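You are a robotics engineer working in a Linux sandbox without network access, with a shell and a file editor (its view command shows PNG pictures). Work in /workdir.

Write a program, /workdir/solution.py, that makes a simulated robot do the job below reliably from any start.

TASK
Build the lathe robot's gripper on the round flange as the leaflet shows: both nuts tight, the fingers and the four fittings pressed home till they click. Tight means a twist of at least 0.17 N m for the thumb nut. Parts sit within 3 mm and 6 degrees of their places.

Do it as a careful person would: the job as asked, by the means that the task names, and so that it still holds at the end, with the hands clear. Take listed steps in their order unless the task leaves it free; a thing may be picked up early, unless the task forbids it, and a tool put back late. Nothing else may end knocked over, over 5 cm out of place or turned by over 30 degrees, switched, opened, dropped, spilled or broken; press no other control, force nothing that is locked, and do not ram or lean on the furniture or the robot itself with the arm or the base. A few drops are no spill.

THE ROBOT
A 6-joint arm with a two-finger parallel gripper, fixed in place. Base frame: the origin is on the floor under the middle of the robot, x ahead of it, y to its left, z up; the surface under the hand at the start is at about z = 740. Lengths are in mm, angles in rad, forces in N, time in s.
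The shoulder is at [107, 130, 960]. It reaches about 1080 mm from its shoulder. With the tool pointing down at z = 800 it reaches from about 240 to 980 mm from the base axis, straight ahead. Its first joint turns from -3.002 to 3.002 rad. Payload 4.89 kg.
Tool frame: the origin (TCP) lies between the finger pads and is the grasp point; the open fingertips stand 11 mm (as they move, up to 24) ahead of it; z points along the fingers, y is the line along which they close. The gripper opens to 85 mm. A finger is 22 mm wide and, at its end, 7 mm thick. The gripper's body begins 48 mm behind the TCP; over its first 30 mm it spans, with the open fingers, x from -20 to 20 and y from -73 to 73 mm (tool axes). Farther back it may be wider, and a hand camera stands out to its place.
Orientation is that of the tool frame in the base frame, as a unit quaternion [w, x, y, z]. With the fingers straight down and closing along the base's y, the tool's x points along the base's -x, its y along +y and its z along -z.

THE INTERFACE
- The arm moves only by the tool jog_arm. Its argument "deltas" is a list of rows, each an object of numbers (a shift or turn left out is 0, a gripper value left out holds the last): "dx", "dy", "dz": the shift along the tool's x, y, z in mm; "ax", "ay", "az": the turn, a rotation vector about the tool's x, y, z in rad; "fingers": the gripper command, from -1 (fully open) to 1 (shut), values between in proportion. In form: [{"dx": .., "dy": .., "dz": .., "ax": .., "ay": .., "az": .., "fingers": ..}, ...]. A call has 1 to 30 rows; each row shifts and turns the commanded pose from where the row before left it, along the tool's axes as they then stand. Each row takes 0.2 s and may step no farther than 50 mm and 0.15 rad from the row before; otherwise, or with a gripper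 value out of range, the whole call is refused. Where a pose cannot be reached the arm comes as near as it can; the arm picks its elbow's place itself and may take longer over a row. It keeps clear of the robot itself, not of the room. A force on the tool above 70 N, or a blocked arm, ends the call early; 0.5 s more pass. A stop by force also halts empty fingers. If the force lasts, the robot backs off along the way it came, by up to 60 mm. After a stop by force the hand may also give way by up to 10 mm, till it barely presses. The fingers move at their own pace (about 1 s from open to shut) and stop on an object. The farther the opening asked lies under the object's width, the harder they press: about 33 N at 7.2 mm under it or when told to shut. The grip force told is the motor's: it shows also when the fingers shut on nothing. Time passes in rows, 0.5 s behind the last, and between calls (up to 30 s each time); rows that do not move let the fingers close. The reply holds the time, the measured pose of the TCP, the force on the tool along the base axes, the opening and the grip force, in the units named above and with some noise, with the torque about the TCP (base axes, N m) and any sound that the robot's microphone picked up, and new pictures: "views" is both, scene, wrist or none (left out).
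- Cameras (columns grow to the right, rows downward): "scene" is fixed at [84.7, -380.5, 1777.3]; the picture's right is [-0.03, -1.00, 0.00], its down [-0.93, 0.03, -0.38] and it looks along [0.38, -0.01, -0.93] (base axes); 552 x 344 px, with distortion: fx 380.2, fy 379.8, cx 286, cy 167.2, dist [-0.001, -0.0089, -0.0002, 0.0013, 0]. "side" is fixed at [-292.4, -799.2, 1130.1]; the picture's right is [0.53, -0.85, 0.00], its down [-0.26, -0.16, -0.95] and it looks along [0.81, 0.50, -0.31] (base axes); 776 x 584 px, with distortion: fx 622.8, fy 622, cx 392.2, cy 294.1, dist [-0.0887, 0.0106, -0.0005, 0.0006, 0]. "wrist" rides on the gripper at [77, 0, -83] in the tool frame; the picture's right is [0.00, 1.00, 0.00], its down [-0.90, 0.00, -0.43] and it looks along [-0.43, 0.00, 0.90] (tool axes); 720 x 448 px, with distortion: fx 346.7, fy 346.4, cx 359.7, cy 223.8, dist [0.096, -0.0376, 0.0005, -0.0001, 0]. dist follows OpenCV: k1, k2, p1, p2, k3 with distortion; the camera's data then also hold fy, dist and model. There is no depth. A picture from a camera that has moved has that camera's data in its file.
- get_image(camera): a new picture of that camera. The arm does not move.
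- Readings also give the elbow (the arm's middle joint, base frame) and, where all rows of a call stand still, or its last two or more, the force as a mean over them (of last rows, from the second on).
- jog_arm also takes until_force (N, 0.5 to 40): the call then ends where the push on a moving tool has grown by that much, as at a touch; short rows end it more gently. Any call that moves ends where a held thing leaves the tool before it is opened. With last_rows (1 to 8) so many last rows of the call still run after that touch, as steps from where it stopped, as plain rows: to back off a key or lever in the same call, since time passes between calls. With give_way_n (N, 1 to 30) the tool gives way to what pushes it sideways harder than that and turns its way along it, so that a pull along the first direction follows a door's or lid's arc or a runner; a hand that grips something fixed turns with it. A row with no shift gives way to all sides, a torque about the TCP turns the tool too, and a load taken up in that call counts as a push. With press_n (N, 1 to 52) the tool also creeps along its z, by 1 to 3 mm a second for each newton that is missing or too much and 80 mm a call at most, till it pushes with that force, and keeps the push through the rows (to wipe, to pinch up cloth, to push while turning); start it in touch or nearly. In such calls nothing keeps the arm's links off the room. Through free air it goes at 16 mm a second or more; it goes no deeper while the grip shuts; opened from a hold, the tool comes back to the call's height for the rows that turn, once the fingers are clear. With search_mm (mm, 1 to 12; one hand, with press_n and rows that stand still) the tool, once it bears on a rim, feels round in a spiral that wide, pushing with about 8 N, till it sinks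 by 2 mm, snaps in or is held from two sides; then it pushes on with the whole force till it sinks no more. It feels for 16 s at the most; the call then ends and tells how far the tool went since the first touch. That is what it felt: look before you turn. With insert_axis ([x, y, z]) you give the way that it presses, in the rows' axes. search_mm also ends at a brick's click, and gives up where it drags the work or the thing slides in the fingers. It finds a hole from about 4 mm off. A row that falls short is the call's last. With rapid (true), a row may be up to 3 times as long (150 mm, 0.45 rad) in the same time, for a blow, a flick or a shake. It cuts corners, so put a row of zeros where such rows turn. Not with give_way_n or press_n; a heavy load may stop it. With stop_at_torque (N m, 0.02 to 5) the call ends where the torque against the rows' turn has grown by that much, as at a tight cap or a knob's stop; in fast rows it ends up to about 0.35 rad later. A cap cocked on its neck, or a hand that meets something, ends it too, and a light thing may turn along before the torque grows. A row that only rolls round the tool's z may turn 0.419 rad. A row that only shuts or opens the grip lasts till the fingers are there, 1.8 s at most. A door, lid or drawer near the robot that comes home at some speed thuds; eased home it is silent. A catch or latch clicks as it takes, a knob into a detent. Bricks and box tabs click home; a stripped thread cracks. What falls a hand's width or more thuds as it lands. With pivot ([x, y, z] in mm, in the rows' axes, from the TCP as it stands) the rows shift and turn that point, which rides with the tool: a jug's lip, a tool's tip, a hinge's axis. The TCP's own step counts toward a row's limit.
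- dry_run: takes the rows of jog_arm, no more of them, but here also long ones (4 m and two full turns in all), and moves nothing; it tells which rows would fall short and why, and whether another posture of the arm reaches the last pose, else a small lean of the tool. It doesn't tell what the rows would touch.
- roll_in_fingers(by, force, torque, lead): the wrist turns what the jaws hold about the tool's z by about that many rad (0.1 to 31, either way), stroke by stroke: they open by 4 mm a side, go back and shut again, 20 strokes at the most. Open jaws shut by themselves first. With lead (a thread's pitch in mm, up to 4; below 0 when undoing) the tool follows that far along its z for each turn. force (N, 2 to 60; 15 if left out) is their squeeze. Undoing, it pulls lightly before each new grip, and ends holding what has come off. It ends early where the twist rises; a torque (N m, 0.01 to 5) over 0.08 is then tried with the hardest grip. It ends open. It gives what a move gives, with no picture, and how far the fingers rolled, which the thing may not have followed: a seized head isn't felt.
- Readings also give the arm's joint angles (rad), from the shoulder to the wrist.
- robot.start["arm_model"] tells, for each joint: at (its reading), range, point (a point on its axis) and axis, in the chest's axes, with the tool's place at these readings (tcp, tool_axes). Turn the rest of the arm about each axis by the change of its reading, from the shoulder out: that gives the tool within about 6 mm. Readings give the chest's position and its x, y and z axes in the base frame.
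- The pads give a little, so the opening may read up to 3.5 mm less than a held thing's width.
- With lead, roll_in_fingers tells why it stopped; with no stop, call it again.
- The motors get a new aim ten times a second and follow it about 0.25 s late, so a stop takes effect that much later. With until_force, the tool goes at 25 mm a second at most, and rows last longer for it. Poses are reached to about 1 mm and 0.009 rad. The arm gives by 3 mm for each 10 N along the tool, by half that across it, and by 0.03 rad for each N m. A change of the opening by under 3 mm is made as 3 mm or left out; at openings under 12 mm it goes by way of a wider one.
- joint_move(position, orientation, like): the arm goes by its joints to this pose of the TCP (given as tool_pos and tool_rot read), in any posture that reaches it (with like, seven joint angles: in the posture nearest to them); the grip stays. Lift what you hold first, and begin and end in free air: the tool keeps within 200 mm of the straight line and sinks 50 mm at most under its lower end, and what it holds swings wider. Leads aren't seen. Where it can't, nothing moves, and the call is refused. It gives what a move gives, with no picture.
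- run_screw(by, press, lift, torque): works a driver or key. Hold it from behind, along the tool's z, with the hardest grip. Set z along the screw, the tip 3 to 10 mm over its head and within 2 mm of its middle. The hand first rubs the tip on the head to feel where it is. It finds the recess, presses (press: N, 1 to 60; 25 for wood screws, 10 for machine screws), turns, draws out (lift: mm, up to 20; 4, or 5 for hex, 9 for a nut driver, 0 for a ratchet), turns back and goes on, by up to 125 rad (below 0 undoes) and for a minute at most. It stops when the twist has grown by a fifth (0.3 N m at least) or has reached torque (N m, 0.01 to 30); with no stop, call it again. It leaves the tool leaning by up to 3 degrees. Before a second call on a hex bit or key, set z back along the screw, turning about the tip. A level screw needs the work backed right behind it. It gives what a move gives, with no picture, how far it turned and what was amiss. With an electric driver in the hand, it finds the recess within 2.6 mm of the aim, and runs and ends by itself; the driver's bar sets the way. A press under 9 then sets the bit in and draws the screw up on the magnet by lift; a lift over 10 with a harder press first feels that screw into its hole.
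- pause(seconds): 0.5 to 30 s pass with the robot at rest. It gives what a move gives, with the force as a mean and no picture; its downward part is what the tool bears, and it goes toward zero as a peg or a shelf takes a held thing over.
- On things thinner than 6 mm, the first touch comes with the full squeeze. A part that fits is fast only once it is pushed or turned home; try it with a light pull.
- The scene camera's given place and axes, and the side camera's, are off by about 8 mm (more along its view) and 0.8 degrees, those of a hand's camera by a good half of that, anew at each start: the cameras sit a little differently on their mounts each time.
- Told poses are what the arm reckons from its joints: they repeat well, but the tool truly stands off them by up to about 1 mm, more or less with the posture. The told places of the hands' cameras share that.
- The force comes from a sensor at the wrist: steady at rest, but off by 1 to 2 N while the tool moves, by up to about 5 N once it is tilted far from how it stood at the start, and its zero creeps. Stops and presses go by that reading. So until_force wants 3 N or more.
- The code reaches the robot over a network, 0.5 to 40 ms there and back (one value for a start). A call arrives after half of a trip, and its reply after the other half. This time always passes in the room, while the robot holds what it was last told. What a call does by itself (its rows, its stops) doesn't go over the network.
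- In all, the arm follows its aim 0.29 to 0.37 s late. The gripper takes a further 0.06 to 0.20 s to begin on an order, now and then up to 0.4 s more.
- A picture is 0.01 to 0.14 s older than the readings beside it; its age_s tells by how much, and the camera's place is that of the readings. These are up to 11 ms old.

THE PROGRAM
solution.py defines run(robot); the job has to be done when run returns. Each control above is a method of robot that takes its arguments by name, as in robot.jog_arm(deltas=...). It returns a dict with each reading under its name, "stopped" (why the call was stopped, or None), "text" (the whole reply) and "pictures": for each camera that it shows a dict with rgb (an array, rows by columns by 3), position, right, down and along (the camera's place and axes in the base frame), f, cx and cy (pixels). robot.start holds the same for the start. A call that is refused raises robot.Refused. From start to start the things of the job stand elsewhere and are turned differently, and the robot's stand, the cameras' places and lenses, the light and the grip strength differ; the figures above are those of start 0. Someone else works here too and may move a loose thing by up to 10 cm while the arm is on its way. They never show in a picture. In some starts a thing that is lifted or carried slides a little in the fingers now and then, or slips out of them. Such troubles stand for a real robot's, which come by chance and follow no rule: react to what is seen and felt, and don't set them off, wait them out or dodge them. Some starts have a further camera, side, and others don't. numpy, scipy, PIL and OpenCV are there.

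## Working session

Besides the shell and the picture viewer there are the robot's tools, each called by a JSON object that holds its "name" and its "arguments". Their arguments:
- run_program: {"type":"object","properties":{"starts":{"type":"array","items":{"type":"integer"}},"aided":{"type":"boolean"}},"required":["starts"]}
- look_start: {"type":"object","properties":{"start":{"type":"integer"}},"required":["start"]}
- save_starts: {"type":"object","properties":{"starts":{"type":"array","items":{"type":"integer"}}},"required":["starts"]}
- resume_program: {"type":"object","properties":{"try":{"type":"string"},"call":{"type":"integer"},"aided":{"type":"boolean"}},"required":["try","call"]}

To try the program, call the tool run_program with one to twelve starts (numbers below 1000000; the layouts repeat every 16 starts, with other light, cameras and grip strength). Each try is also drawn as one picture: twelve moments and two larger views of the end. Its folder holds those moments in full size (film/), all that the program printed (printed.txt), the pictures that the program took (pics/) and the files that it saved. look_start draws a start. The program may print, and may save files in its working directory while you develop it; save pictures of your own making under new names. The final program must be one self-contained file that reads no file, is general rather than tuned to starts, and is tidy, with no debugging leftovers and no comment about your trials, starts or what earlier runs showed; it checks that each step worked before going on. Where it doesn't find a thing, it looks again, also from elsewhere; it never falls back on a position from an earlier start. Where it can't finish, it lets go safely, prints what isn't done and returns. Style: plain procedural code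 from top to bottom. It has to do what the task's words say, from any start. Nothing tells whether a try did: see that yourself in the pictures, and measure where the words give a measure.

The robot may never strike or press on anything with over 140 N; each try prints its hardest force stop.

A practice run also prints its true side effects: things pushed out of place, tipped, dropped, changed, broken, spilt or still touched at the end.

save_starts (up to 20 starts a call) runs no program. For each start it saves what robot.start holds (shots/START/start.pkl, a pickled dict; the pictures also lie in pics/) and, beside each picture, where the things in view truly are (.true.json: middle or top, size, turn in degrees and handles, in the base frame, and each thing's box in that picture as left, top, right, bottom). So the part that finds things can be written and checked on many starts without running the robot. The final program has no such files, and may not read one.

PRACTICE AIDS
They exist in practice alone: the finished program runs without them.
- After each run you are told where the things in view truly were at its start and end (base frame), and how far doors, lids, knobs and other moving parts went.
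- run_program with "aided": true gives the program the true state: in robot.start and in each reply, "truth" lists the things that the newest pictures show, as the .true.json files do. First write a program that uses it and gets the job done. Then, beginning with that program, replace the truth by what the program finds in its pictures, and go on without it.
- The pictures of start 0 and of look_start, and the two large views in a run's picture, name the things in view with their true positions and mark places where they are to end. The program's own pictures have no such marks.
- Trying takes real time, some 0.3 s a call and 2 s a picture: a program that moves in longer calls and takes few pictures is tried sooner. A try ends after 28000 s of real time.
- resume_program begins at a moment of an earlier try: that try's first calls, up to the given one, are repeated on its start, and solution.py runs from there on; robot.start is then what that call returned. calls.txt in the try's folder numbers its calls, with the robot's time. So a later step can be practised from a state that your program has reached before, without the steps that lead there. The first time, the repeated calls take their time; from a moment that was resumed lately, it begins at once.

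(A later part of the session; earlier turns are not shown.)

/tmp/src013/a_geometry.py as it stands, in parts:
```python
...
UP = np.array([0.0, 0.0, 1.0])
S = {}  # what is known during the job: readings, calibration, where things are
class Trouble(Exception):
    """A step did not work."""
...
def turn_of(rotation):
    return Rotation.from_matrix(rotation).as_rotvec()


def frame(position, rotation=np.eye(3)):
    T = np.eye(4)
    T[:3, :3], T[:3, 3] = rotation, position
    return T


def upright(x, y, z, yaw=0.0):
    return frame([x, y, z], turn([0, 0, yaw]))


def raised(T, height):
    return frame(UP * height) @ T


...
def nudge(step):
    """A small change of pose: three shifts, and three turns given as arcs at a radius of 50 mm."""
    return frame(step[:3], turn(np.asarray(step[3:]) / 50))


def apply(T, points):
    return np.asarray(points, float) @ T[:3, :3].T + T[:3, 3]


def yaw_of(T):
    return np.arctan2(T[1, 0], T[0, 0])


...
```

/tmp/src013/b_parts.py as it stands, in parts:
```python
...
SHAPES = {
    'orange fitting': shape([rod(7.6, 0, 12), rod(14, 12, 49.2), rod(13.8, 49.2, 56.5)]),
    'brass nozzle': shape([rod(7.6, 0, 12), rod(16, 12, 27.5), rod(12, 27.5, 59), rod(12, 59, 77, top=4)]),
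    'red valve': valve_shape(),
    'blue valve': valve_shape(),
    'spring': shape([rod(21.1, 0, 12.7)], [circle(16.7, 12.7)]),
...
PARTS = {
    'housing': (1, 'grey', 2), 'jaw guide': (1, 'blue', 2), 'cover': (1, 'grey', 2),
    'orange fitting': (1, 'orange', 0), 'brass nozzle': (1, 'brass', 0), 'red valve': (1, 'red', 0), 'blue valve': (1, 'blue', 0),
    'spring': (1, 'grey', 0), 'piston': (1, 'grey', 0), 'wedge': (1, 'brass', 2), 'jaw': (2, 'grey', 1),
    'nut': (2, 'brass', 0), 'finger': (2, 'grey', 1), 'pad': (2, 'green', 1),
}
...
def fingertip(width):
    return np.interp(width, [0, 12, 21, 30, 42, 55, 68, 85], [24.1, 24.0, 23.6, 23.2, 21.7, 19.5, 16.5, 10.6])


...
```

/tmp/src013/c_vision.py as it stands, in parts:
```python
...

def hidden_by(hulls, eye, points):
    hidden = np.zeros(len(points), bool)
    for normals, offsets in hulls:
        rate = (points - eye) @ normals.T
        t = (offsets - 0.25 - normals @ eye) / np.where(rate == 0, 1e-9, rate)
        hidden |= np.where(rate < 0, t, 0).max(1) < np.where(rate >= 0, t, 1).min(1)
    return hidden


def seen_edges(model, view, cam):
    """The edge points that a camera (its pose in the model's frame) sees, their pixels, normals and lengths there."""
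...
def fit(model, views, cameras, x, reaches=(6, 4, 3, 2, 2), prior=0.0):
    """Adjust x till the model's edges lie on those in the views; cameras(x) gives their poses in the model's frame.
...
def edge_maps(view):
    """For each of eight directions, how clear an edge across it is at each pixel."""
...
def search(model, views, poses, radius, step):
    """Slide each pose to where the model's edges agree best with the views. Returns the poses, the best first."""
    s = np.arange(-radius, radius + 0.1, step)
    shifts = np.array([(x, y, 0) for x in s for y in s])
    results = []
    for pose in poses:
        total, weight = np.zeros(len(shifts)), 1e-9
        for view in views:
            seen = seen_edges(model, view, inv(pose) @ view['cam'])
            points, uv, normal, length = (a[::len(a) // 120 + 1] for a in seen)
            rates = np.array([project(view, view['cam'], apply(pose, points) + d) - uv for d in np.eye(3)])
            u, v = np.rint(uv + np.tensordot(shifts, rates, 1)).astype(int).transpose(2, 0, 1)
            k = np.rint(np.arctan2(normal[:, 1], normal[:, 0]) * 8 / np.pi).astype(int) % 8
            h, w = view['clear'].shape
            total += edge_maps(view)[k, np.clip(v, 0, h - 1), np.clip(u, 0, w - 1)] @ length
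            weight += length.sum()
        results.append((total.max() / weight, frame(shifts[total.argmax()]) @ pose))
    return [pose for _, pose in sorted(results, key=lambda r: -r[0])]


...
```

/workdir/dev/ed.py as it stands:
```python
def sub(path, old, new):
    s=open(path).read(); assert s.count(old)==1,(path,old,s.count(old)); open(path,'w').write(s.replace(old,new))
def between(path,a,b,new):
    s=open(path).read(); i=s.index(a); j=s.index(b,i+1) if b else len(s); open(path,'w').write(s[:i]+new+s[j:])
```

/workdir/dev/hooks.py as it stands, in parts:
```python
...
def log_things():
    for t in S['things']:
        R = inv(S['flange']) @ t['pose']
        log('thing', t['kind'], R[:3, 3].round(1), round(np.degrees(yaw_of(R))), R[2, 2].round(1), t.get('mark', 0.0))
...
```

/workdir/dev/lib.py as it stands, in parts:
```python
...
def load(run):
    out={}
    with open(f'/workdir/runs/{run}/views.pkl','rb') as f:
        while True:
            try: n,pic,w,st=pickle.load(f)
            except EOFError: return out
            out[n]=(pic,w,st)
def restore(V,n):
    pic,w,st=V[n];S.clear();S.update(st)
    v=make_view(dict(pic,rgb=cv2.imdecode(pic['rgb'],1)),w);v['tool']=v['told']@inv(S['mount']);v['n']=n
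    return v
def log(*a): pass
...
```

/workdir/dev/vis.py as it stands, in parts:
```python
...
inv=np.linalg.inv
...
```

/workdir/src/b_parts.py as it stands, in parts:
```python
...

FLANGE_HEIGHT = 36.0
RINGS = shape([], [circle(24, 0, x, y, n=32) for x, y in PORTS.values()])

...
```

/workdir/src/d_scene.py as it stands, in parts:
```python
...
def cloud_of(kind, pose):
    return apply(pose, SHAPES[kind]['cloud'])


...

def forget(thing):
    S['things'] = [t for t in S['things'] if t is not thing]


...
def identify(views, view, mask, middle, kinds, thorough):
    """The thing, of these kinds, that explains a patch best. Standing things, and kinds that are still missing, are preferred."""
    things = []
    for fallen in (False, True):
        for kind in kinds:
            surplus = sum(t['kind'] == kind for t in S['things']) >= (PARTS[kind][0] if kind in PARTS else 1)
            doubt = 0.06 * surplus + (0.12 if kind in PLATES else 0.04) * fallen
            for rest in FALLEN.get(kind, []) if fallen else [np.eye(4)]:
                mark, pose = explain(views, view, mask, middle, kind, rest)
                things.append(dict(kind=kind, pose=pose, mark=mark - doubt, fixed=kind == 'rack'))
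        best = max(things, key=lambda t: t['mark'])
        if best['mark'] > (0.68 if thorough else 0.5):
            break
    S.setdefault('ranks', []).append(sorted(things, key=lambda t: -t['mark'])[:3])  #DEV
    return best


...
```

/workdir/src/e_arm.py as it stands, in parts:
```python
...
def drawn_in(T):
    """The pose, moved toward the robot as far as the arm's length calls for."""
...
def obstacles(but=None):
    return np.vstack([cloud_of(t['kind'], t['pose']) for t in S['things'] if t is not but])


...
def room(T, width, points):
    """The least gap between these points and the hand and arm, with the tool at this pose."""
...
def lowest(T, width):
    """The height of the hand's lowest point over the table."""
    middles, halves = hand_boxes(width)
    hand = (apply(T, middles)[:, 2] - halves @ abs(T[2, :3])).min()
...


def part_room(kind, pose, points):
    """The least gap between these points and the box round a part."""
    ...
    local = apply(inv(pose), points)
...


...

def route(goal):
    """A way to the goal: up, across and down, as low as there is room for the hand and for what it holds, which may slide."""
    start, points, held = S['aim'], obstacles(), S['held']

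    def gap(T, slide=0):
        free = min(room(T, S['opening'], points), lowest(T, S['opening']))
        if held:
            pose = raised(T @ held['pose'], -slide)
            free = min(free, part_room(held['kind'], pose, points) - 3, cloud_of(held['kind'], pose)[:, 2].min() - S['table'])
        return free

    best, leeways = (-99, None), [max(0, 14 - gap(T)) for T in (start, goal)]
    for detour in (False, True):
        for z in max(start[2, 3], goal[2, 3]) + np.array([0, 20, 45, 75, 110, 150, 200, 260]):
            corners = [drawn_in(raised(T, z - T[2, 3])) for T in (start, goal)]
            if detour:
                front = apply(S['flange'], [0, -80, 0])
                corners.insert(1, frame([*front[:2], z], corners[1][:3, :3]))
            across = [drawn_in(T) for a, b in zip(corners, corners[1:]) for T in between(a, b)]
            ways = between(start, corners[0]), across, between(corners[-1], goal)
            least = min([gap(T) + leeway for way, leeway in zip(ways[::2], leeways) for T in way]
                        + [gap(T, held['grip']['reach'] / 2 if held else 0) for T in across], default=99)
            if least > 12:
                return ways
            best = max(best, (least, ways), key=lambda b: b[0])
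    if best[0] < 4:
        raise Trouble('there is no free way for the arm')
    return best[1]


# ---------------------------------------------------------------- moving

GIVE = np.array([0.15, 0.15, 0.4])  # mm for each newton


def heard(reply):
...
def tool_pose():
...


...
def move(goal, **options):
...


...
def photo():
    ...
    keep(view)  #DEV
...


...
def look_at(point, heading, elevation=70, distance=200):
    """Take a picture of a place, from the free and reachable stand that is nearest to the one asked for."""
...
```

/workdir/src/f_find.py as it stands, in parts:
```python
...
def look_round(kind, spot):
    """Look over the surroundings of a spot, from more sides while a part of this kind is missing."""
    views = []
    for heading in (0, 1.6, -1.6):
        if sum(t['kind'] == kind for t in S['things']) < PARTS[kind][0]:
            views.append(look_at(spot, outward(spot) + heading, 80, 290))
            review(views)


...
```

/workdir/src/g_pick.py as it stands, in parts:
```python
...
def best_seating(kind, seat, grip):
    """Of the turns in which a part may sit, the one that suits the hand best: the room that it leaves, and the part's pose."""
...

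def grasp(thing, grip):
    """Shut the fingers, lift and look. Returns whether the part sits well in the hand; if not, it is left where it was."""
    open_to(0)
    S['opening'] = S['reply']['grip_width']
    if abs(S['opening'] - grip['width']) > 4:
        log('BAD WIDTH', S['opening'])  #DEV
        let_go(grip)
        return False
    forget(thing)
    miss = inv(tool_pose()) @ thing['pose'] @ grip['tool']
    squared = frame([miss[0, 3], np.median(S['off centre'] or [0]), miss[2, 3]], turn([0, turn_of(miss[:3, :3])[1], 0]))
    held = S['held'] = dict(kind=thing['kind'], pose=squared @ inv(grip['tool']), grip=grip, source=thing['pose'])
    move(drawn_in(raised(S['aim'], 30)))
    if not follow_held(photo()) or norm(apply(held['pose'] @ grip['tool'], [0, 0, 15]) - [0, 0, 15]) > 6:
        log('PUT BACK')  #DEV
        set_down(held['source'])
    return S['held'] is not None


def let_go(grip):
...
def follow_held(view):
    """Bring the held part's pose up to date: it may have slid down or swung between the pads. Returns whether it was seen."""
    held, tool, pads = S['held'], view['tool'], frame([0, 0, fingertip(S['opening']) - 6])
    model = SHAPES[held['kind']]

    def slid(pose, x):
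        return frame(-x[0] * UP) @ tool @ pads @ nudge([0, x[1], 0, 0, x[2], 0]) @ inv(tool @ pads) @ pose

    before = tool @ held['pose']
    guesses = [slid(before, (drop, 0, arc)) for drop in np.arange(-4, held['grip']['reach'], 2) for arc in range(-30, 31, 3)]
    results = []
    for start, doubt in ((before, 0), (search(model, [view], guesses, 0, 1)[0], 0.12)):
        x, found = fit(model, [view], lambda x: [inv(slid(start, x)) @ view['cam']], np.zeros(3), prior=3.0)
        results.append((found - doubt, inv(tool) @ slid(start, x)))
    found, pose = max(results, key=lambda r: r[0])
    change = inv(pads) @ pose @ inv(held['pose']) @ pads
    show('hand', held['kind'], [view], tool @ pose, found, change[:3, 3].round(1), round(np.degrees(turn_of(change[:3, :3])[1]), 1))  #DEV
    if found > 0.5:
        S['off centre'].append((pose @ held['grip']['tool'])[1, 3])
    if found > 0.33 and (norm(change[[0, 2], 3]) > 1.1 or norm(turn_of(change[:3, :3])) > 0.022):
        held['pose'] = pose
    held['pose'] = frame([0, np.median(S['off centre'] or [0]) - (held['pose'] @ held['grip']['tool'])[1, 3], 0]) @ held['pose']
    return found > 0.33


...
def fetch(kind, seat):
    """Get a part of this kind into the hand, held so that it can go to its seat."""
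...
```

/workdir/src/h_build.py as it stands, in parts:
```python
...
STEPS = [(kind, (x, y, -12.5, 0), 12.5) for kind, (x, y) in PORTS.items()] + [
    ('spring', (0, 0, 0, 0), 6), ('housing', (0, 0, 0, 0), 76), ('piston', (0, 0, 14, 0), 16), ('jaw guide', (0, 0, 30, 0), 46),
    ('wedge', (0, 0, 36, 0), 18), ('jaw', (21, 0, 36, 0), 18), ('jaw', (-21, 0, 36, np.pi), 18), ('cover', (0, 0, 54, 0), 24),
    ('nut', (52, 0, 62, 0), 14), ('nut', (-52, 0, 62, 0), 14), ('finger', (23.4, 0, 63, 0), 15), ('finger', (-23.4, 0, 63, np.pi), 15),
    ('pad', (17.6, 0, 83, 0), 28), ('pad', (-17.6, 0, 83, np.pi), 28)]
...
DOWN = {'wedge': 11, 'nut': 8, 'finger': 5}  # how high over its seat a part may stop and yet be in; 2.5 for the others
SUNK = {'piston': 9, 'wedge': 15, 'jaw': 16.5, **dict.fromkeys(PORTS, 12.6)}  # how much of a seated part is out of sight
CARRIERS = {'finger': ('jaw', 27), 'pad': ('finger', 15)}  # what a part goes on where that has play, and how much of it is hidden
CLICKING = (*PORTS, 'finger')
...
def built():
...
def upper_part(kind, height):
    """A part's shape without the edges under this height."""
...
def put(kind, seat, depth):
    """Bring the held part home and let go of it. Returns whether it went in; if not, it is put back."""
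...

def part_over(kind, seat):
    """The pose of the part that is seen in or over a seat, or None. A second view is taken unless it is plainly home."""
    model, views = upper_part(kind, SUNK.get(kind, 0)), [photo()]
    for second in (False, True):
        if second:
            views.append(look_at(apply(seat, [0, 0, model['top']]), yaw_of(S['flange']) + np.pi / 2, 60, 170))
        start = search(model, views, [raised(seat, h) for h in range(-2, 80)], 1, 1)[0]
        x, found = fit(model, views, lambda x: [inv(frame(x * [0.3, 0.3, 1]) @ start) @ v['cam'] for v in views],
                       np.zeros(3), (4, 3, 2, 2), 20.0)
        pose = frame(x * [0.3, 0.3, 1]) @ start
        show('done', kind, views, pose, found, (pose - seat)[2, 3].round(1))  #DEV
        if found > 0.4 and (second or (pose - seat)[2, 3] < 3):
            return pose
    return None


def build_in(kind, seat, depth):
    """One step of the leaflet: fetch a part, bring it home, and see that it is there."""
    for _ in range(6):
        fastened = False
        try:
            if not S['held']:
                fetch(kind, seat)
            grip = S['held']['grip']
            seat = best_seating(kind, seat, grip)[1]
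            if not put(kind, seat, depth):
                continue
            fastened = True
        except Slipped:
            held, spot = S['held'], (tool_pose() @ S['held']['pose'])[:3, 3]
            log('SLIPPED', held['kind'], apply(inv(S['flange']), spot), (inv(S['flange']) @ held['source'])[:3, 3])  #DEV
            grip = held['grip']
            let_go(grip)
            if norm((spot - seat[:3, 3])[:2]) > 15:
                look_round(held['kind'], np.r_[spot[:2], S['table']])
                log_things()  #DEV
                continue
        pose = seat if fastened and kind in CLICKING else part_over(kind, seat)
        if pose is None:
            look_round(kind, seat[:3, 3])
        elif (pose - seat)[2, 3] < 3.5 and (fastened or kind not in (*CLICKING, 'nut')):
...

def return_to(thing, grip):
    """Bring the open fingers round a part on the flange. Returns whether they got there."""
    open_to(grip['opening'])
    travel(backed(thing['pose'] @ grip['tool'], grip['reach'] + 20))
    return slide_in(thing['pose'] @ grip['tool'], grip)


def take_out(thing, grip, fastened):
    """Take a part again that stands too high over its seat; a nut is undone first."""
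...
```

View /workdir/dev/o.png

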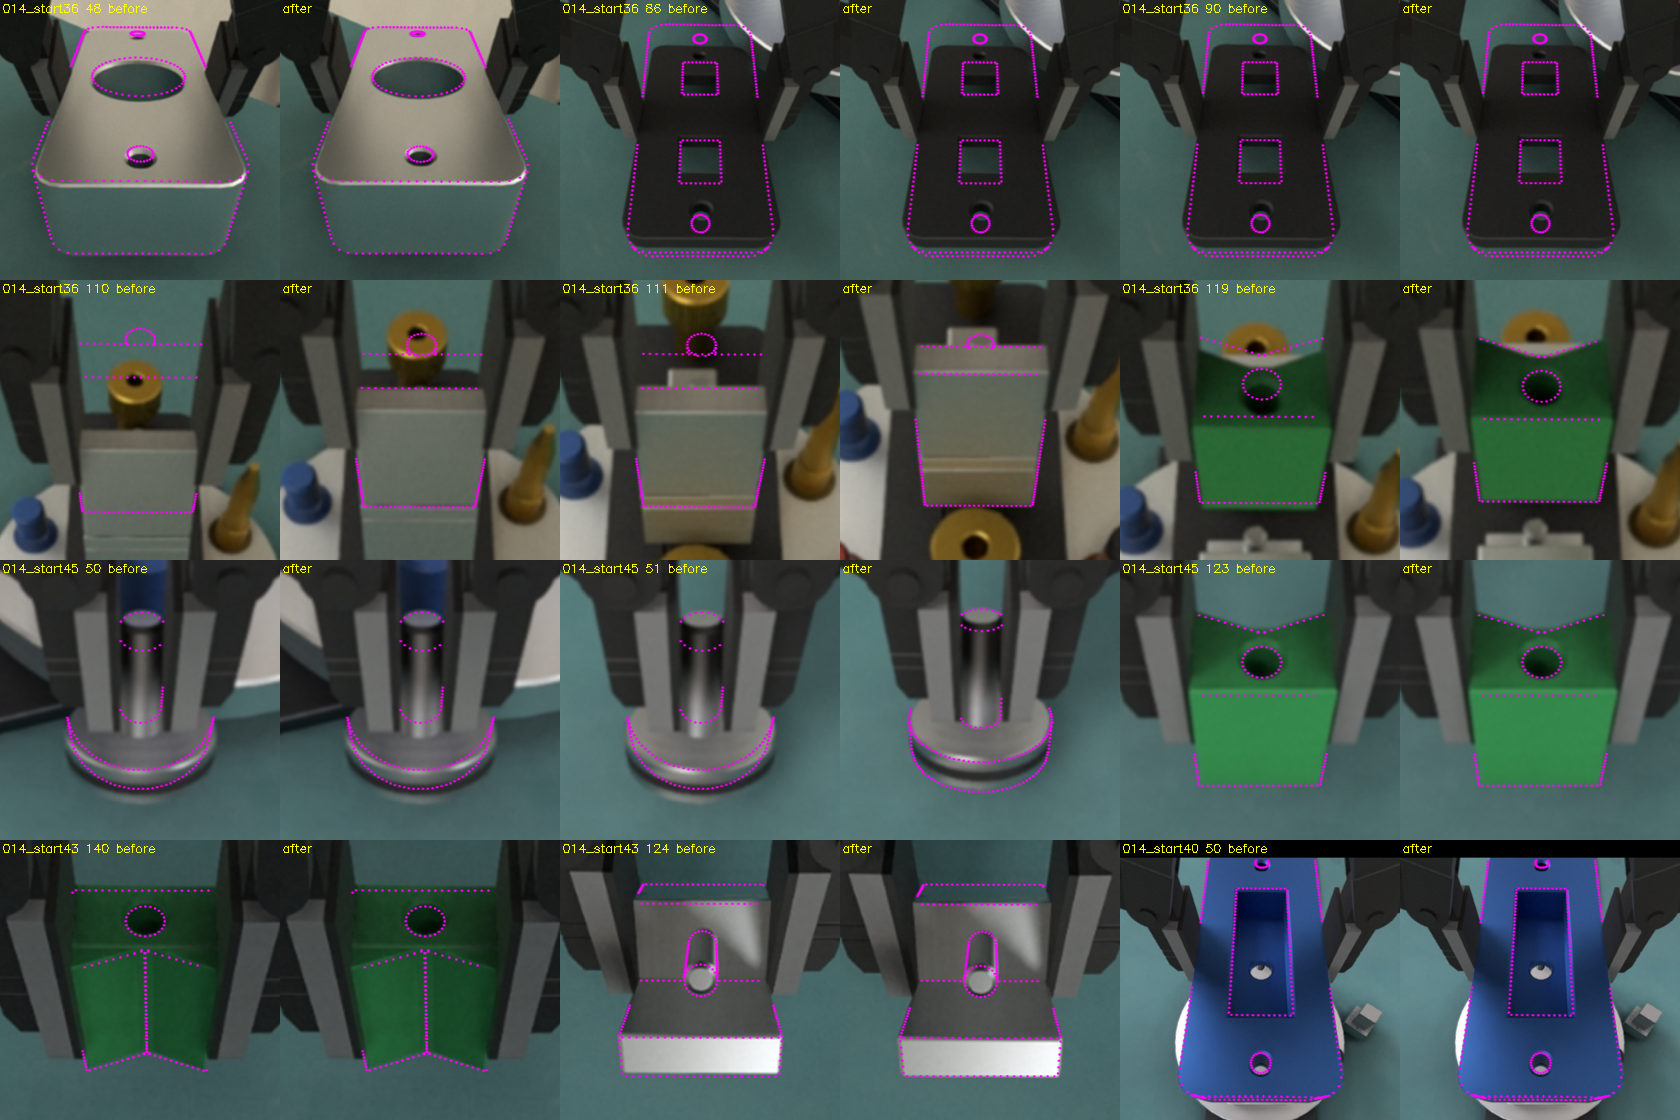

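```bash
cd /workdir/dev; export OMP_NUM_THREADS=1 OPENBLAS_NUM_THREADS=1; python - <<'E'
exec(open('ed.py').read())
sub('../src/c_vision.py',"        total, weight = np.zeros(len(shifts)), 1e-9\n","        total = np.zeros(len(shifts))\n")
sub('../src/c_vision.py',"            points, uv, normal, length = (a[::len(a) // 120 + 1] for a in seen)\n","            stride = len(seen[0]) // 120 + 1\n            points, uv, normal, length = (a[::stride] for a in seen)\n")
sub('../src/c_vision.py',"""            total += edge_maps(view)[k, np.clip(v, 0, h - 1), np.clip(u, 0, w - 1)] @ length
            weight += length.sum()
        results.append((total.max() / weight, frame(shifts[total.argmax()]) @ pose))
""","""            total += (edge_maps(view)[k, np.clip(v, 0, h - 1), np.clip(u, 0, w - 1)] - CHANCE) @ length * stride
        results.append((total.max(), frame(shifts[total.argmax()]) @ pose))
""")
sub('../src/c_vision.py',"def hidden_by(","CHANCE = 0.2  # the share of a shape's edges that is found in a wrong place, too\n\n\ndef hidden_by(")
E
cat > t16.py <<'E'
from lib import *
np.set_printoptions(legacy='1.25')
def both(view):
    held, tool, pads = S['held'], view['tool'], frame([0, 0, fingertip(S['opening']) - 6])
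    model = SHAPES[held['kind']]
    def slid(pose, x):
        return frame(-x[0] * UP) @ tool @ pads @ nudge([0, x[1], 0, 0, x[2], 0]) @ inv(tool @ pads) @ pose
    before = tool @ held['pose']
    guesses = [slid(before, (drop, 0, arc)) for drop in np.arange(-4, held['grip']['reach'], 2) for arc in range(-21, 22, 3)]
    out=[]
    for start in [before]+search(model, [view], guesses, 0, 1)[:4]:
        x, found = fit(model, [view], lambda x: [inv(slid(start, x)) @ view['cam']], np.zeros(3), prior=3.0)
        ch=inv(pads)@inv(tool)@slid(start,x)@inv(held['pose'])@pads
        L=seen_edges(model,view,inv(slid(start,x))@view['cam'])[3].sum()
        out.append((round(found,2),round((found-0.2)*L),round(ch[2,3],1),round(np.degrees(turn_of(ch[:3,:3])[1]),1)))
    return out[0],max(out[1:],key=lambda r:r[1])
for run in sorted(os.path.basename(d) for d in glob.glob(f'../runs/{sys.argv[1]}_start*')):
    s=run[4:];V=load(run)
    for n in V:
        if V[n][2].get('held'):
            v=restore(V,n);a,b=both(v)
            if (b[1]>a[1]*1.2 and (abs(a[2]-b[2])>1 or abs(a[3]-b[3])>2)) or a[0]<0.42: print(s,n,S['held']['kind'],a,b,round(b[1]/max(a[1],1),2))
E
(python t16.py 013 > /tmp/a.txt & python t16.py 014 > /tmp/b.txt; wait); cat /tmp/a.txt /tmp/b.txt
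```

```text
start20 33 spring (0.55, 127, -0.6, 1.7) (0.62, 162, 0.2, -13.9) 1.28
start21 30 spring (0.52, 109, 0.1, -1.0) (0.59, 137, 0.4, -16.5) 1.26
start21 87 pad (0.53, 94, -0.4, 1.9) (0.69, 138, -0.6, -0.5) 1.47
start23 21 brass nozzle (0.15, -14, 0.4, -0.3) (0.65, 170, 31.2, 0.2) 170.0
start31 30 spring (0.5, 103, -0.2, -0.7) (0.63, 150, -0.6, -3.6) 1.46
start31 64 cover (0.17, -42, 0.0, -2.3) (0.55, 489, 2.6, -12.5) 489.0
start36 48 housing (0.42, 291, 1.1, 0.3) (0.51, 398, 2.3, 0.3) 1.37
start36 56 piston (0.49, 103, -0.2, -0.9) (0.56, 125, -1.6, -3.6) 1.21
start36 86 cover (0.25, 68, -2.8, 4.3) (0.45, 322, 3.1, 15.8) 4.74
start36 87 cover (0.24, 61, -2.3, 4.6) (0.45, 333, -0.9, 14.0) 5.46
start36 90 cover (0.26, 83, -2.8, 4.4) (0.43, 299, 3.1, 15.6) 3.6
start36 91 cover (0.27, 103, -1.0, 3.0) (0.5, 407, -1.1, 9.9) 3.95
start36 110 finger (0.14, -17, -0.1, 0.0) (0.58, 118, 14.5, -0.3) 118.0
start36 111 finger (0.55, 108, 0.3, 1.6) (0.74, 172, 15.4, 11.4) 1.59
start36 119 pad (0.35, 45, 1.8, 2.7) (0.58, 112, 3.3, -2.3) 2.49
start40 50 jaw guide (0.4, 325, -0.3, 0.9) (0.43, 377, 0.7, 2.2) 1.16
start43 45 piston (0.52, 139, -0.7, -0.0) (0.6, 169, -1.7, -2.7) 1.22
start45 50 piston (0.33, 47, -0.4, 0.3) (0.51, 115, -2.1, 20.5) 2.45
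start45 51 piston (0.31, 38, -0.3, 0.4) (0.46, 99, -2.0, 20.3) 2.61
start45 54 piston (0.47, 103, 0.4, -1.0) (0.57, 136, -0.3, -3.2) 1.32
start45 60 jaw guide (0.41, 316, -0.1, 0.2) (0.44, 351, -1.2, -1.6) 1.11
start45 123 pad (0.41, 64, -0.5, 1.1) (0.56, 110, -0.3, -0.3) 1.72
start46 56 piston (0.41, 74, -0.9, -1.9) (0.56, 120, 1.8, -6.9) 1.62
```

```bash
cd /workdir/dev; export OMP_NUM_THREADS=1 OPENBLAS_NUM_THREADS=1; python - <<'E'
exec(open('ed.py').read())
between('../src/g_pick.py',"    guesses = [slid(before","    show('hand'",'''    guesses = [slid(before, (drop, 0, arc)) for drop in np.arange(-4, held['grip']['reach'], 2) for arc in range(-24, 25, 3)]
    results = []
    for start in [before] + search(model, [view], guesses, 0, 1)[:4]:
        x, found = fit(model, [view], lambda x: [inv(slid(start, x)) @ view['cam']], np.zeros(3), (4, 3, 2, 2), 3.0)
        pose = inv(tool) @ slid(start, x)
        change = inv(pads) @ pose @ inv(held['pose']) @ pads
        size = max(norm(change[[0, 2], 3]) / 1.1, norm(turn_of(change[:3, :3])) / 0.022)
        length = seen_edges(model, view, inv(tool @ pose) @ view['cam'])[3].sum()
        results.append(((found - CHANCE) * length * np.interp(size, [1, 4], [1.55, 1]), found, size, pose))
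    _, found, size, pose = max(results, key=lambda r: r[0])
    change = inv(pads) @ pose @ inv(held['pose']) @ pads  #DEV
''')
sub('../src/g_pick.py',"    if found > 0.33 and (norm(change[[0, 2], 3]) > 1.1 or norm(turn_of(change[:3, :3])) > 0.022):\n","    if found > 0.33 and size > 1:\n")
sub('../src/h_build.py',"SUNK = {'piston': 9,","SUNK = {'piston': 12,")
E
cat > t16.py <<'E'
from lib import *
np.set_printoptions(legacy='1.25')
def show(tag,kind,views,pose,found,ch,sw):
    if found<0.45 or norm(ch[[0,2]])>1.3 or abs(sw)>2.5: print(s,n,kind,round(found,2),ch[2],sw,end='; ')
import lib;lib.show=show
for run in sorted(os.path.basename(d) for d in glob.glob(f'../runs/{sys.argv[1]}_start*')):
    s=run[9:];V=load(run)
    for n in V:
        if V[n][2].get('held'): follow_held(restore(V,n))
E
(python t16.py 013 > /tmp/a.txt & python t16.py 014 > /tmp/b.txt; wait); cat /tmp/a.txt; echo; cat /tmp/b.txt; echo
cat > t18.py <<'E'
# seat check: found at the seat when the part is there, and when the seat is still empty
from lib import *
import re,collections
R=collections.defaultdict(list)
for run in sorted(os.path.basename(d) for d in glob.glob('../runs/01[34]_start*')):
    V=load(run);seen=set()
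    for l in open(f'../runs/{run}/log.txt'):
        m=re.match(r'  # done ([a-z ]+) (\d+)',l)
        if not m: continue
        v=restore(V,int(m[2]));k=len(built())
        if k in seen: continue
        seen.add(k)
        for j,tag in ((k,'there'),(k+1,'empty')):
            if j>=len(STEPS): continue
            kind,place,_=STEPS[j];seat=S['flange']@upright(*place);model=upper_part(kind,SUNK.get(kind,0))
            x,f=fit(model,[v],lambda x:[inv(frame(x*[1,1,0.3])@seat)@v['cam']],np.zeros(3),(4,3,2,2),5.0)
            R[kind,tag].append(f)
for k in sorted(R): a=np.sort(R[k]);print(k,len(a),a[:3].round(2),a[-3:].round(2))
E
python t18.py
```

```text
18 41 piston 0.61 -1.8 1.8; 20 33 spring 0.62 0.2 -13.8; 22 53 jaw 0.71 1.4 0.1; 23 21 brass nozzle 0.65 31.2 0.2; 31 30 spring 0.62 -0.6 -3.6; 31 64 cover 0.56 3.0 -13.5; 
36 48 housing 0.5 2.3 0.3; 36 82 jaw 0.71 2.0 -0.6; 36 86 cover 0.44 0.8 14.9; 36 87 cover 0.44 3.2 15.9; 36 90 cover 0.42 3.6 15.9; 36 91 cover 0.48 -1.0 9.9; 36 110 finger 0.58 14.5 -0.3; 36 111 finger 0.72 15.7 12.6; 36 119 pad 0.58 3.3 -2.3; 39 75 jaw 0.65 1.8 1.1; 40 45 piston 0.55 -2.2 0.9; 40 50 jaw guide 0.42 0.7 2.2; 40 92 finger 0.5 1.5 1.6; 41 59 jaw 0.64 -1.7 1.0; 41 60 jaw 0.73 -1.5 0.7; 41 69 jaw 0.65 -1.5 -1.0; 43 40 housing 0.65 1.8 -0.1; 43 45 piston 0.59 -1.7 -2.7; 43 87 cover 0.65 1.8 0.1; 43 91 nut 0.54 -1.6 0.3; 43 111 finger 0.63 0.7 -0.3; 43 124 finger 0.48 1.1 -0.9; 45 50 piston 0.45 -4.3 20.9; 45 51 piston 0.47 -2.0 20.3; 45 54 piston 0.57 -0.3 -3.2; 45 55 piston 0.52 -1.9 1.2; 45 60 jaw guide 0.44 -1.2 -1.6; 45 70 jaw 0.63 2.9 1.9; 45 76 jaw 0.61 2.3 0.4; 45 124 pad 0.61 -0.3 2.7; 46 44 piston 0.56 -2.1 0.5; 46 56 piston 0.56 1.8 -6.9; 46 118 pad 0.53 1.5 -1.1; 
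('cover', 'empty') 13 [0.23 0.24 0.25] [0.41 0.48 0.48]
('cover', 'there') 13 [0.6  0.62 0.63] [0.69 0.71 0.73]
('finger', 'empty') 13 [0.11 0.14 0.15] [0.26 0.29 0.3 ]
('housing', 'empty') 15 [0.06 0.07 0.07] [0.09 0.09 0.09]
('housing', 'there') 14 [0.5  0.51 0.51] [0.62 0.64 0.65]
('jaw', 'empty') 27 [0.24 0.24 0.27] [0.43 0.45 0.47]
('jaw', 'there') 26 [0.49 0.53 0.67] [0.8  0.8  0.84]
('jaw guide', 'empty') 14 [0.17 0.18 0.18] [0.26 0.27 0.27]
('jaw guide', 'there') 14 [0.52 0.61 0.65] [0.81 0.81 0.81]
('nut', 'empty') 26 [0.05 0.06 0.07] [0.16 0.16 0.17]
('nut', 'there') 26 [0.09 0.72 0.72] [0.85 0.86 0.86]
('pad', 'empty') 12 [0.14 0.18 0.21] [0.29 0.38 0.39]
('pad', 'there') 24 [0.56 0.57 0.58] [0.72 0.72 0.73]
('piston', 'empty') 14 [0.11 0.13 0.14] [0.2  0.23 0.23]
('piston', 'there') 14 [0.34 0.43 0.47] [0.63 0.67 0.67]
('spring', 'there') 15 [0.42 0.47 0.47] [0.62 0.62 0.65]
('wedge', 'empty') 14 [0.17 0.25 0.27] [0.37 0.37 0.4 ]
('wedge', 'there') 14 [0.69 0.73 0.75] [0.84 0.88 0.88]
```

```bash
cd /workdir/dev; export OMP_NUM_THREADS=1 OPENBLAS_NUM_THREADS=1; python - <<'E'
exec(open('ed.py').read())
sub('../src/g_pick.py',"norm(change[[0, 2], 3]) / 1.1, norm(turn_of(change[:3, :3])) / 0.022)","norm(change[[0, 2], 3]) / 2.5, norm(turn_of(change[:3, :3])) / 0.05)")
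sub('../src/g_pick.py',"np.interp(size, [1, 4], [1.55, 1])","np.interp(size, [0.5, 1.8], [1.55, 1])")
sub('../src/g_pick.py','''    move(drawn_in(raised(S['aim'], 30)))
    if not follow_held''','''    draw_out(held)
    move(drawn_in(raised(S['aim'], 30)))
    if not follow_held''')
sub('../src/g_pick.py',"def grasp(",'''def draw_out(held):
    """A part that lies partly under the flange's rim is drawn out before it is lifted."""
    points = apply(inv(S['flange']), cloud_of(held['kind'], held['source']))
    inmost = points[norm(points[:, :2], axis=1).argmin()]
    under = FLANGE_RADIUS + 3 - norm(inmost[:2])
    if under > 0 and inmost[2] < -10:
        way = frame(S['flange'][:3, :2] @ inmost[:2] * under / norm(inmost[:2]))
        log('DRAW OUT', under)  #DEV
        move(raised(way @ S['aim'], 1.5), until_force=10)
        held['source'] = way @ held['source']


def grasp(''')
sub('../src/b_parts.py',"FLANGE_HEIGHT = 36.0\n","FLANGE_HEIGHT, FLANGE_RADIUS = 36.0, 78.0\n")
between('../src/e_arm.py','def route','# ---------------------------------------------------------------- moving','''def route(goal):
    """A way to the goal: up, across and down, as low as there is room. A load, which may slide or fall, is raised late."""
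    start, points, held = S['aim'], obstacles(), S['held']
    level, sag = (start[2, 3], held['grip']['reach'] / 2) if held else (max(start[2, 3], goal[2, 3]), 0)

    def gap(T, slide=0):
        free = min(room(T, S['opening'], points), lowest(T, S['opening']))
        if held:
            pose = raised(T @ held['pose'], -slide)
            free = min(free, part_room(held['kind'], pose, points) - 3, cloud_of(held['kind'], pose)[:, 2].min() - S['table'])
        return free

    def chain(corners):
        return [T for a, b in zip(corners, corners[1:]) for T in between(a, b)]

    first, last = (raised(T, level - T[2, 3]) for T in (start, goal))
    front = frame([*apply(S['flange'], [0, -80, 0])[:2], level], goal[:3, :3])
    best, leeways = (-99, None), [max(0, 14 - gap(T)) for T in (start, goal)]
    for corners in ([first, last], [first, front, last]):
        poses, lifts = [first] + chain(corners), [0]
        for T in poses:
            lifts.append(next((h for h in range(lifts[-1], 300, 10) if gap(drawn_in(raised(T, h)), sag) > 12), lifts[-1]))
        top = max(lifts[-1], goal[2, 3] - level)
        poses = [drawn_in(raised(T, h if held else top)) for T, h in zip(poses, lifts[2:-1] + [top, top])]
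        up, across, down = between(start, poses[0]), chain(poses), between(poses[-1], goal)
        least = min([gap(T) + leeways[0] for T in up] + [gap(T) for T in across] + [gap(T) + leeways[1] for T in down], default=99)
        best = max(best, (least, (up, across, down)), key=lambda b: b[0])
        if least > 9:
            break
    if best[0] < 3:
        raise Trouble('there is no free way for the arm')
    return best[1]


''')
between('../src/h_build.py','def part_over','def return_to','''def part_over(kind, seat):
    """The pose of the part that is seen in or over a seat, or None. A second view is taken unless it is plainly home."""
    model, views = upper_part(kind, SUNK.get(kind, 0)), [photo()]
    for second in (False, True):
        if second:
            views.append(look_at(apply(seat, [0, 0, model['top']]), yaw_of(S['flange']) + np.pi / 2, 60, 170))
        results = []
        for start, bonus in ((seat, 0.12), (search(model, views, [raised(seat, h) for h in range(80)], 1, 1)[0], 0)):
            x, found = fit(model, views, lambda x: [inv(frame(x) @ start) @ v['cam'] for v in views], np.zeros(3), (4, 3, 2, 2), 20.0)
            results.append((found + bonus, frame(x) @ start))
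        found, pose = max(results, key=lambda r: r[0])
        show('done', kind, views, pose, found, (pose - seat)[2, 3].round(1))  #DEV
        if found > 0.44 and (second or (pose - seat)[2, 3] < 3):
            return pose
    return None


def build_in(kind, seat, depth):
    """One step of the leaflet: fetch a part, bring it home, and see that it is there."""
    for _ in range(8):
        fastened = False
        try:
            if not S['held']:
                fetch(kind, seat)
            grip = S['held']['grip']
            seat = best_seating(kind, seat, grip)[1]
            if not put(kind, seat, depth):
                continue
            fastened = True
        except Slipped:
            held, spot = S['held'], (tool_pose() @ S['held']['pose'])[:3, 3]
            log('SLIPPED', held['kind'], apply(inv(S['flange']), spot), (inv(S['flange']) @ held['source'])[:3, 3])  #DEV
            grip = held['grip']
            let_go(grip)
            look_round(held['kind'], np.r_[spot[:2], S['table']])
            log_things()  #DEV
            if not missing(kind) or norm((spot - seat[:3, 3])[:2]) > 15:
                continue
        pose = seat if fastened and kind in CLICKING else part_over(kind, seat)
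        if pose is None:
            look_round(kind, seat[:3, 3])
        elif (pose - seat)[2, 3] < 3.5 and (fastened or kind not in (*CLICKING, 'nut')):
            S['things'].append(dict(kind=kind, pose=seat, fixed=True, built=True, grip=grip))
            return
        else:
            log('TAKE AGAIN', kind)  #DEV
            take_out(dict(kind=kind, pose=pose), grip, fastened)
    raise Trouble('the %s is not in its place' % kind)


''')
sub('../src/f_find.py',"        if sum(t['kind'] == kind for t in S['things']) < PARTS[kind][0]:\n","        if missing(kind):\n")
sub('../src/d_scene.py',"def forget(",'''def missing(kind):
    return sum(t['kind'] == kind for t in S['things']) < (PARTS[kind][0] if kind in PARTS else 1)


def forget(''')
sub('../src/d_scene.py',"""            surplus = sum(t['kind'] == kind for t in S['things']) >= (PARTS[kind][0] if kind in PARTS else 1)
            doubt = 0.06 * surplus +""","""            doubt = 0.06 * (not missing(kind)) +""")
E
(python t7.py 0 1 2 3 4 5 6 7 > /tmp/a.txt &  python t7.py 8 9 10 11 12 13 14 15 > /tmp/b.txt; wait); cat /tmp/a.txt /tmp/b.txt | sed 's/ \[.*(array.*//' | paste -sd';'; grep "# last jaw guide\|# first jaw guide" ../runs/014_start43/log.txt | cut -c1-200;  grep "# last hous\|# first hous\|GONE" ../runs/014_start45/log.txt | cut -c1-200
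```

```text
start 0 6.4 s 21;start 1 6.1 s 21;   ok  wedge 0.38 [0. 0. 1.] ('wedge', 0.6, 2) [-363. -105.];start 2 6.3 s 21;start 3 5.8 s 21;start 4 7.6 s 21;   BAD pad 0.38 [0. 0. 1.] ('pad', 10.1, 6) [147. 133.];   missing ['grip pad'];start 5 12.0 s 21;start 6 6.5 s 20;   missing ['piston'];start 7 7.1 s 21;start 8 8.4 s 21;start 9 8.4 s 21;   BAD spring 0.4 [1. 0. 0.] ('jaw', 12.6, 0) [478. -31.];   missing ['sliding jaw'];start 10 6.0 s 21;start 11 6.0 s 21;start 12 6.6 s 21;start 13 7.1 s 20;   missing ['brass wedge'];start 14 6.5 s 21;start 15 6.0 s 21
  # first jaw guide 48 [-223.32   68.61  -36.  ] 141.5 found 0.41 ['jaw gu/1.0/6:0.41 jaw gu/-1.0/-173:0.34 jaw gu/0.0/7:0.00', 'jaw/1.0/-135:0.16 jaw/-0.2/130:0.10 jaw/-1.0/133:0.10', 'jaw/-1.0/13:-0
  # last jaw guide 49 [-223.09   68.99  -36.  ] 141.5 found 0.39 ['jaw gu/1.0/6:0.56 jaw gu/-1.0/-173:0.23 jaw gu/0.0/6:-0.06', 'jaw/1.0/-135:0.16 jaw/-0.2/130:0.10 jaw/-1.0/133:0.10', 'jaw/-1.0/13:-0
  # first jaw guide 50 [-228.98   73.28  -36.  ] 141.6 found 0.61 ['jaw gu/1.0/6:0.61 jaw gu/-1.0/-173:0.24 jaw gu/0.0/-174:-0.00', 'jaw/1.0/-135:0.12 jaw/-1.0/134:0.10 jaw/0.2/-130:0.08']
  # last jaw guide 51 [-229.04   73.71  -36.  ] 141.5 found 0.69 ['jaw gu/1.0/6:0.36 jaw gu/-1.0/-173:0.27 jaw gu/0.0/6:0.01', 'jaw/1.0/-135:0.12 jaw/-1.0/134:0.10 jaw/0.2/-130:0.08']
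  # first jaw guide 52 [-228.92   72.7   -36.  ] 141.5 found 0.78 ['jaw gu/1.0/6:0.29 jaw gu/-1.0/-173:0.28 jaw gu/0.0/-174:0.02', 'jaw/-1.0/134:0.22 jaw/1.0/134:0.18 jaw/0.0/-46:0.16', 'jaw gu/1.0/6:
  # last jaw guide 54 [-229.05   73.76  -36.  ] 141.5 found 0.68 ['jaw gu/1.0/6:0.36 jaw gu/-1.0/-173:0.25 jaw gu/0.0/6:-0.00', 'jaw/-1.0/134:0.22 jaw/1.0/134:0.18 jaw/0.0/-46:0.16']
  # first jaw guide 55 [-228.7    72.58  -36.  ] 141.5 found 0.79 ['jaw gu/1.0/6:0.31 jaw gu/-1.0/-173:0.28 jaw gu/0.0/-174:-0.01', 'jaw/-1.0/134:0.24 jaw/1.0/134:0.21 finger/1.0/-44:0.20', 'jaw gu/1.
  # last jaw guide 57 [-229.01   73.41  -36.  ] 141.5 found 0.75 ['jaw gu/1.0/6:0.60 jaw gu/-1.0/-173:0.46 jaw gu/0.0/6:0.01', 'jaw/-1.0/134:0.24 jaw/1.0/134:0.21 finger/1.0/-44:0.20']
  # first housing 37 [-176.52 -121.36  -36.  ] 148.2 found 0.83 ['housin/1.0/13:0.83 cover/1.0/12:0.19']
  # last housing 38 [-175.97 -121.79  -36.  ] 147.7 found 0.04 ['housin/1.0/11:0.74 cover/1.0/11:0.11', 'housin/1.0/13:0.36 cover/1.0/12:0.03 housin/0.0/-168:-0.11']
GONE housing
GONE housing
  # first housing 41 [-274.42 -109.07  -36.  ] 145.7 found 0.78 ['housin/1.0/10:0.78 cover/1.0/10:0.23', 'jaw/0.2/32:-0.01 piston/-0.4/-64:-0.01 piston/0.0/-136:-0.01', 'housin/1.0/10:0.78 cover/1.0/1
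  # last housing 42 [-274.46 -109.15  -36.  ] 145.9 found 0.81 ['housin/1.0/10:0.79 cover/1.0/10:0.14']
```

```bash
cd /workdir && wc -l src/*.py && ls
```

```text
  167 src/a_geometry.py
  106 src/b_parts.py
  211 src/c_vision.py
  227 src/d_scene.py
  221 src/e_arm.py
  112 src/f_find.py
  297 src/g_pick.py
  235 src/h_build.py
 1576 total
dev
pics
runs
shots
solution.py
src
start0
```

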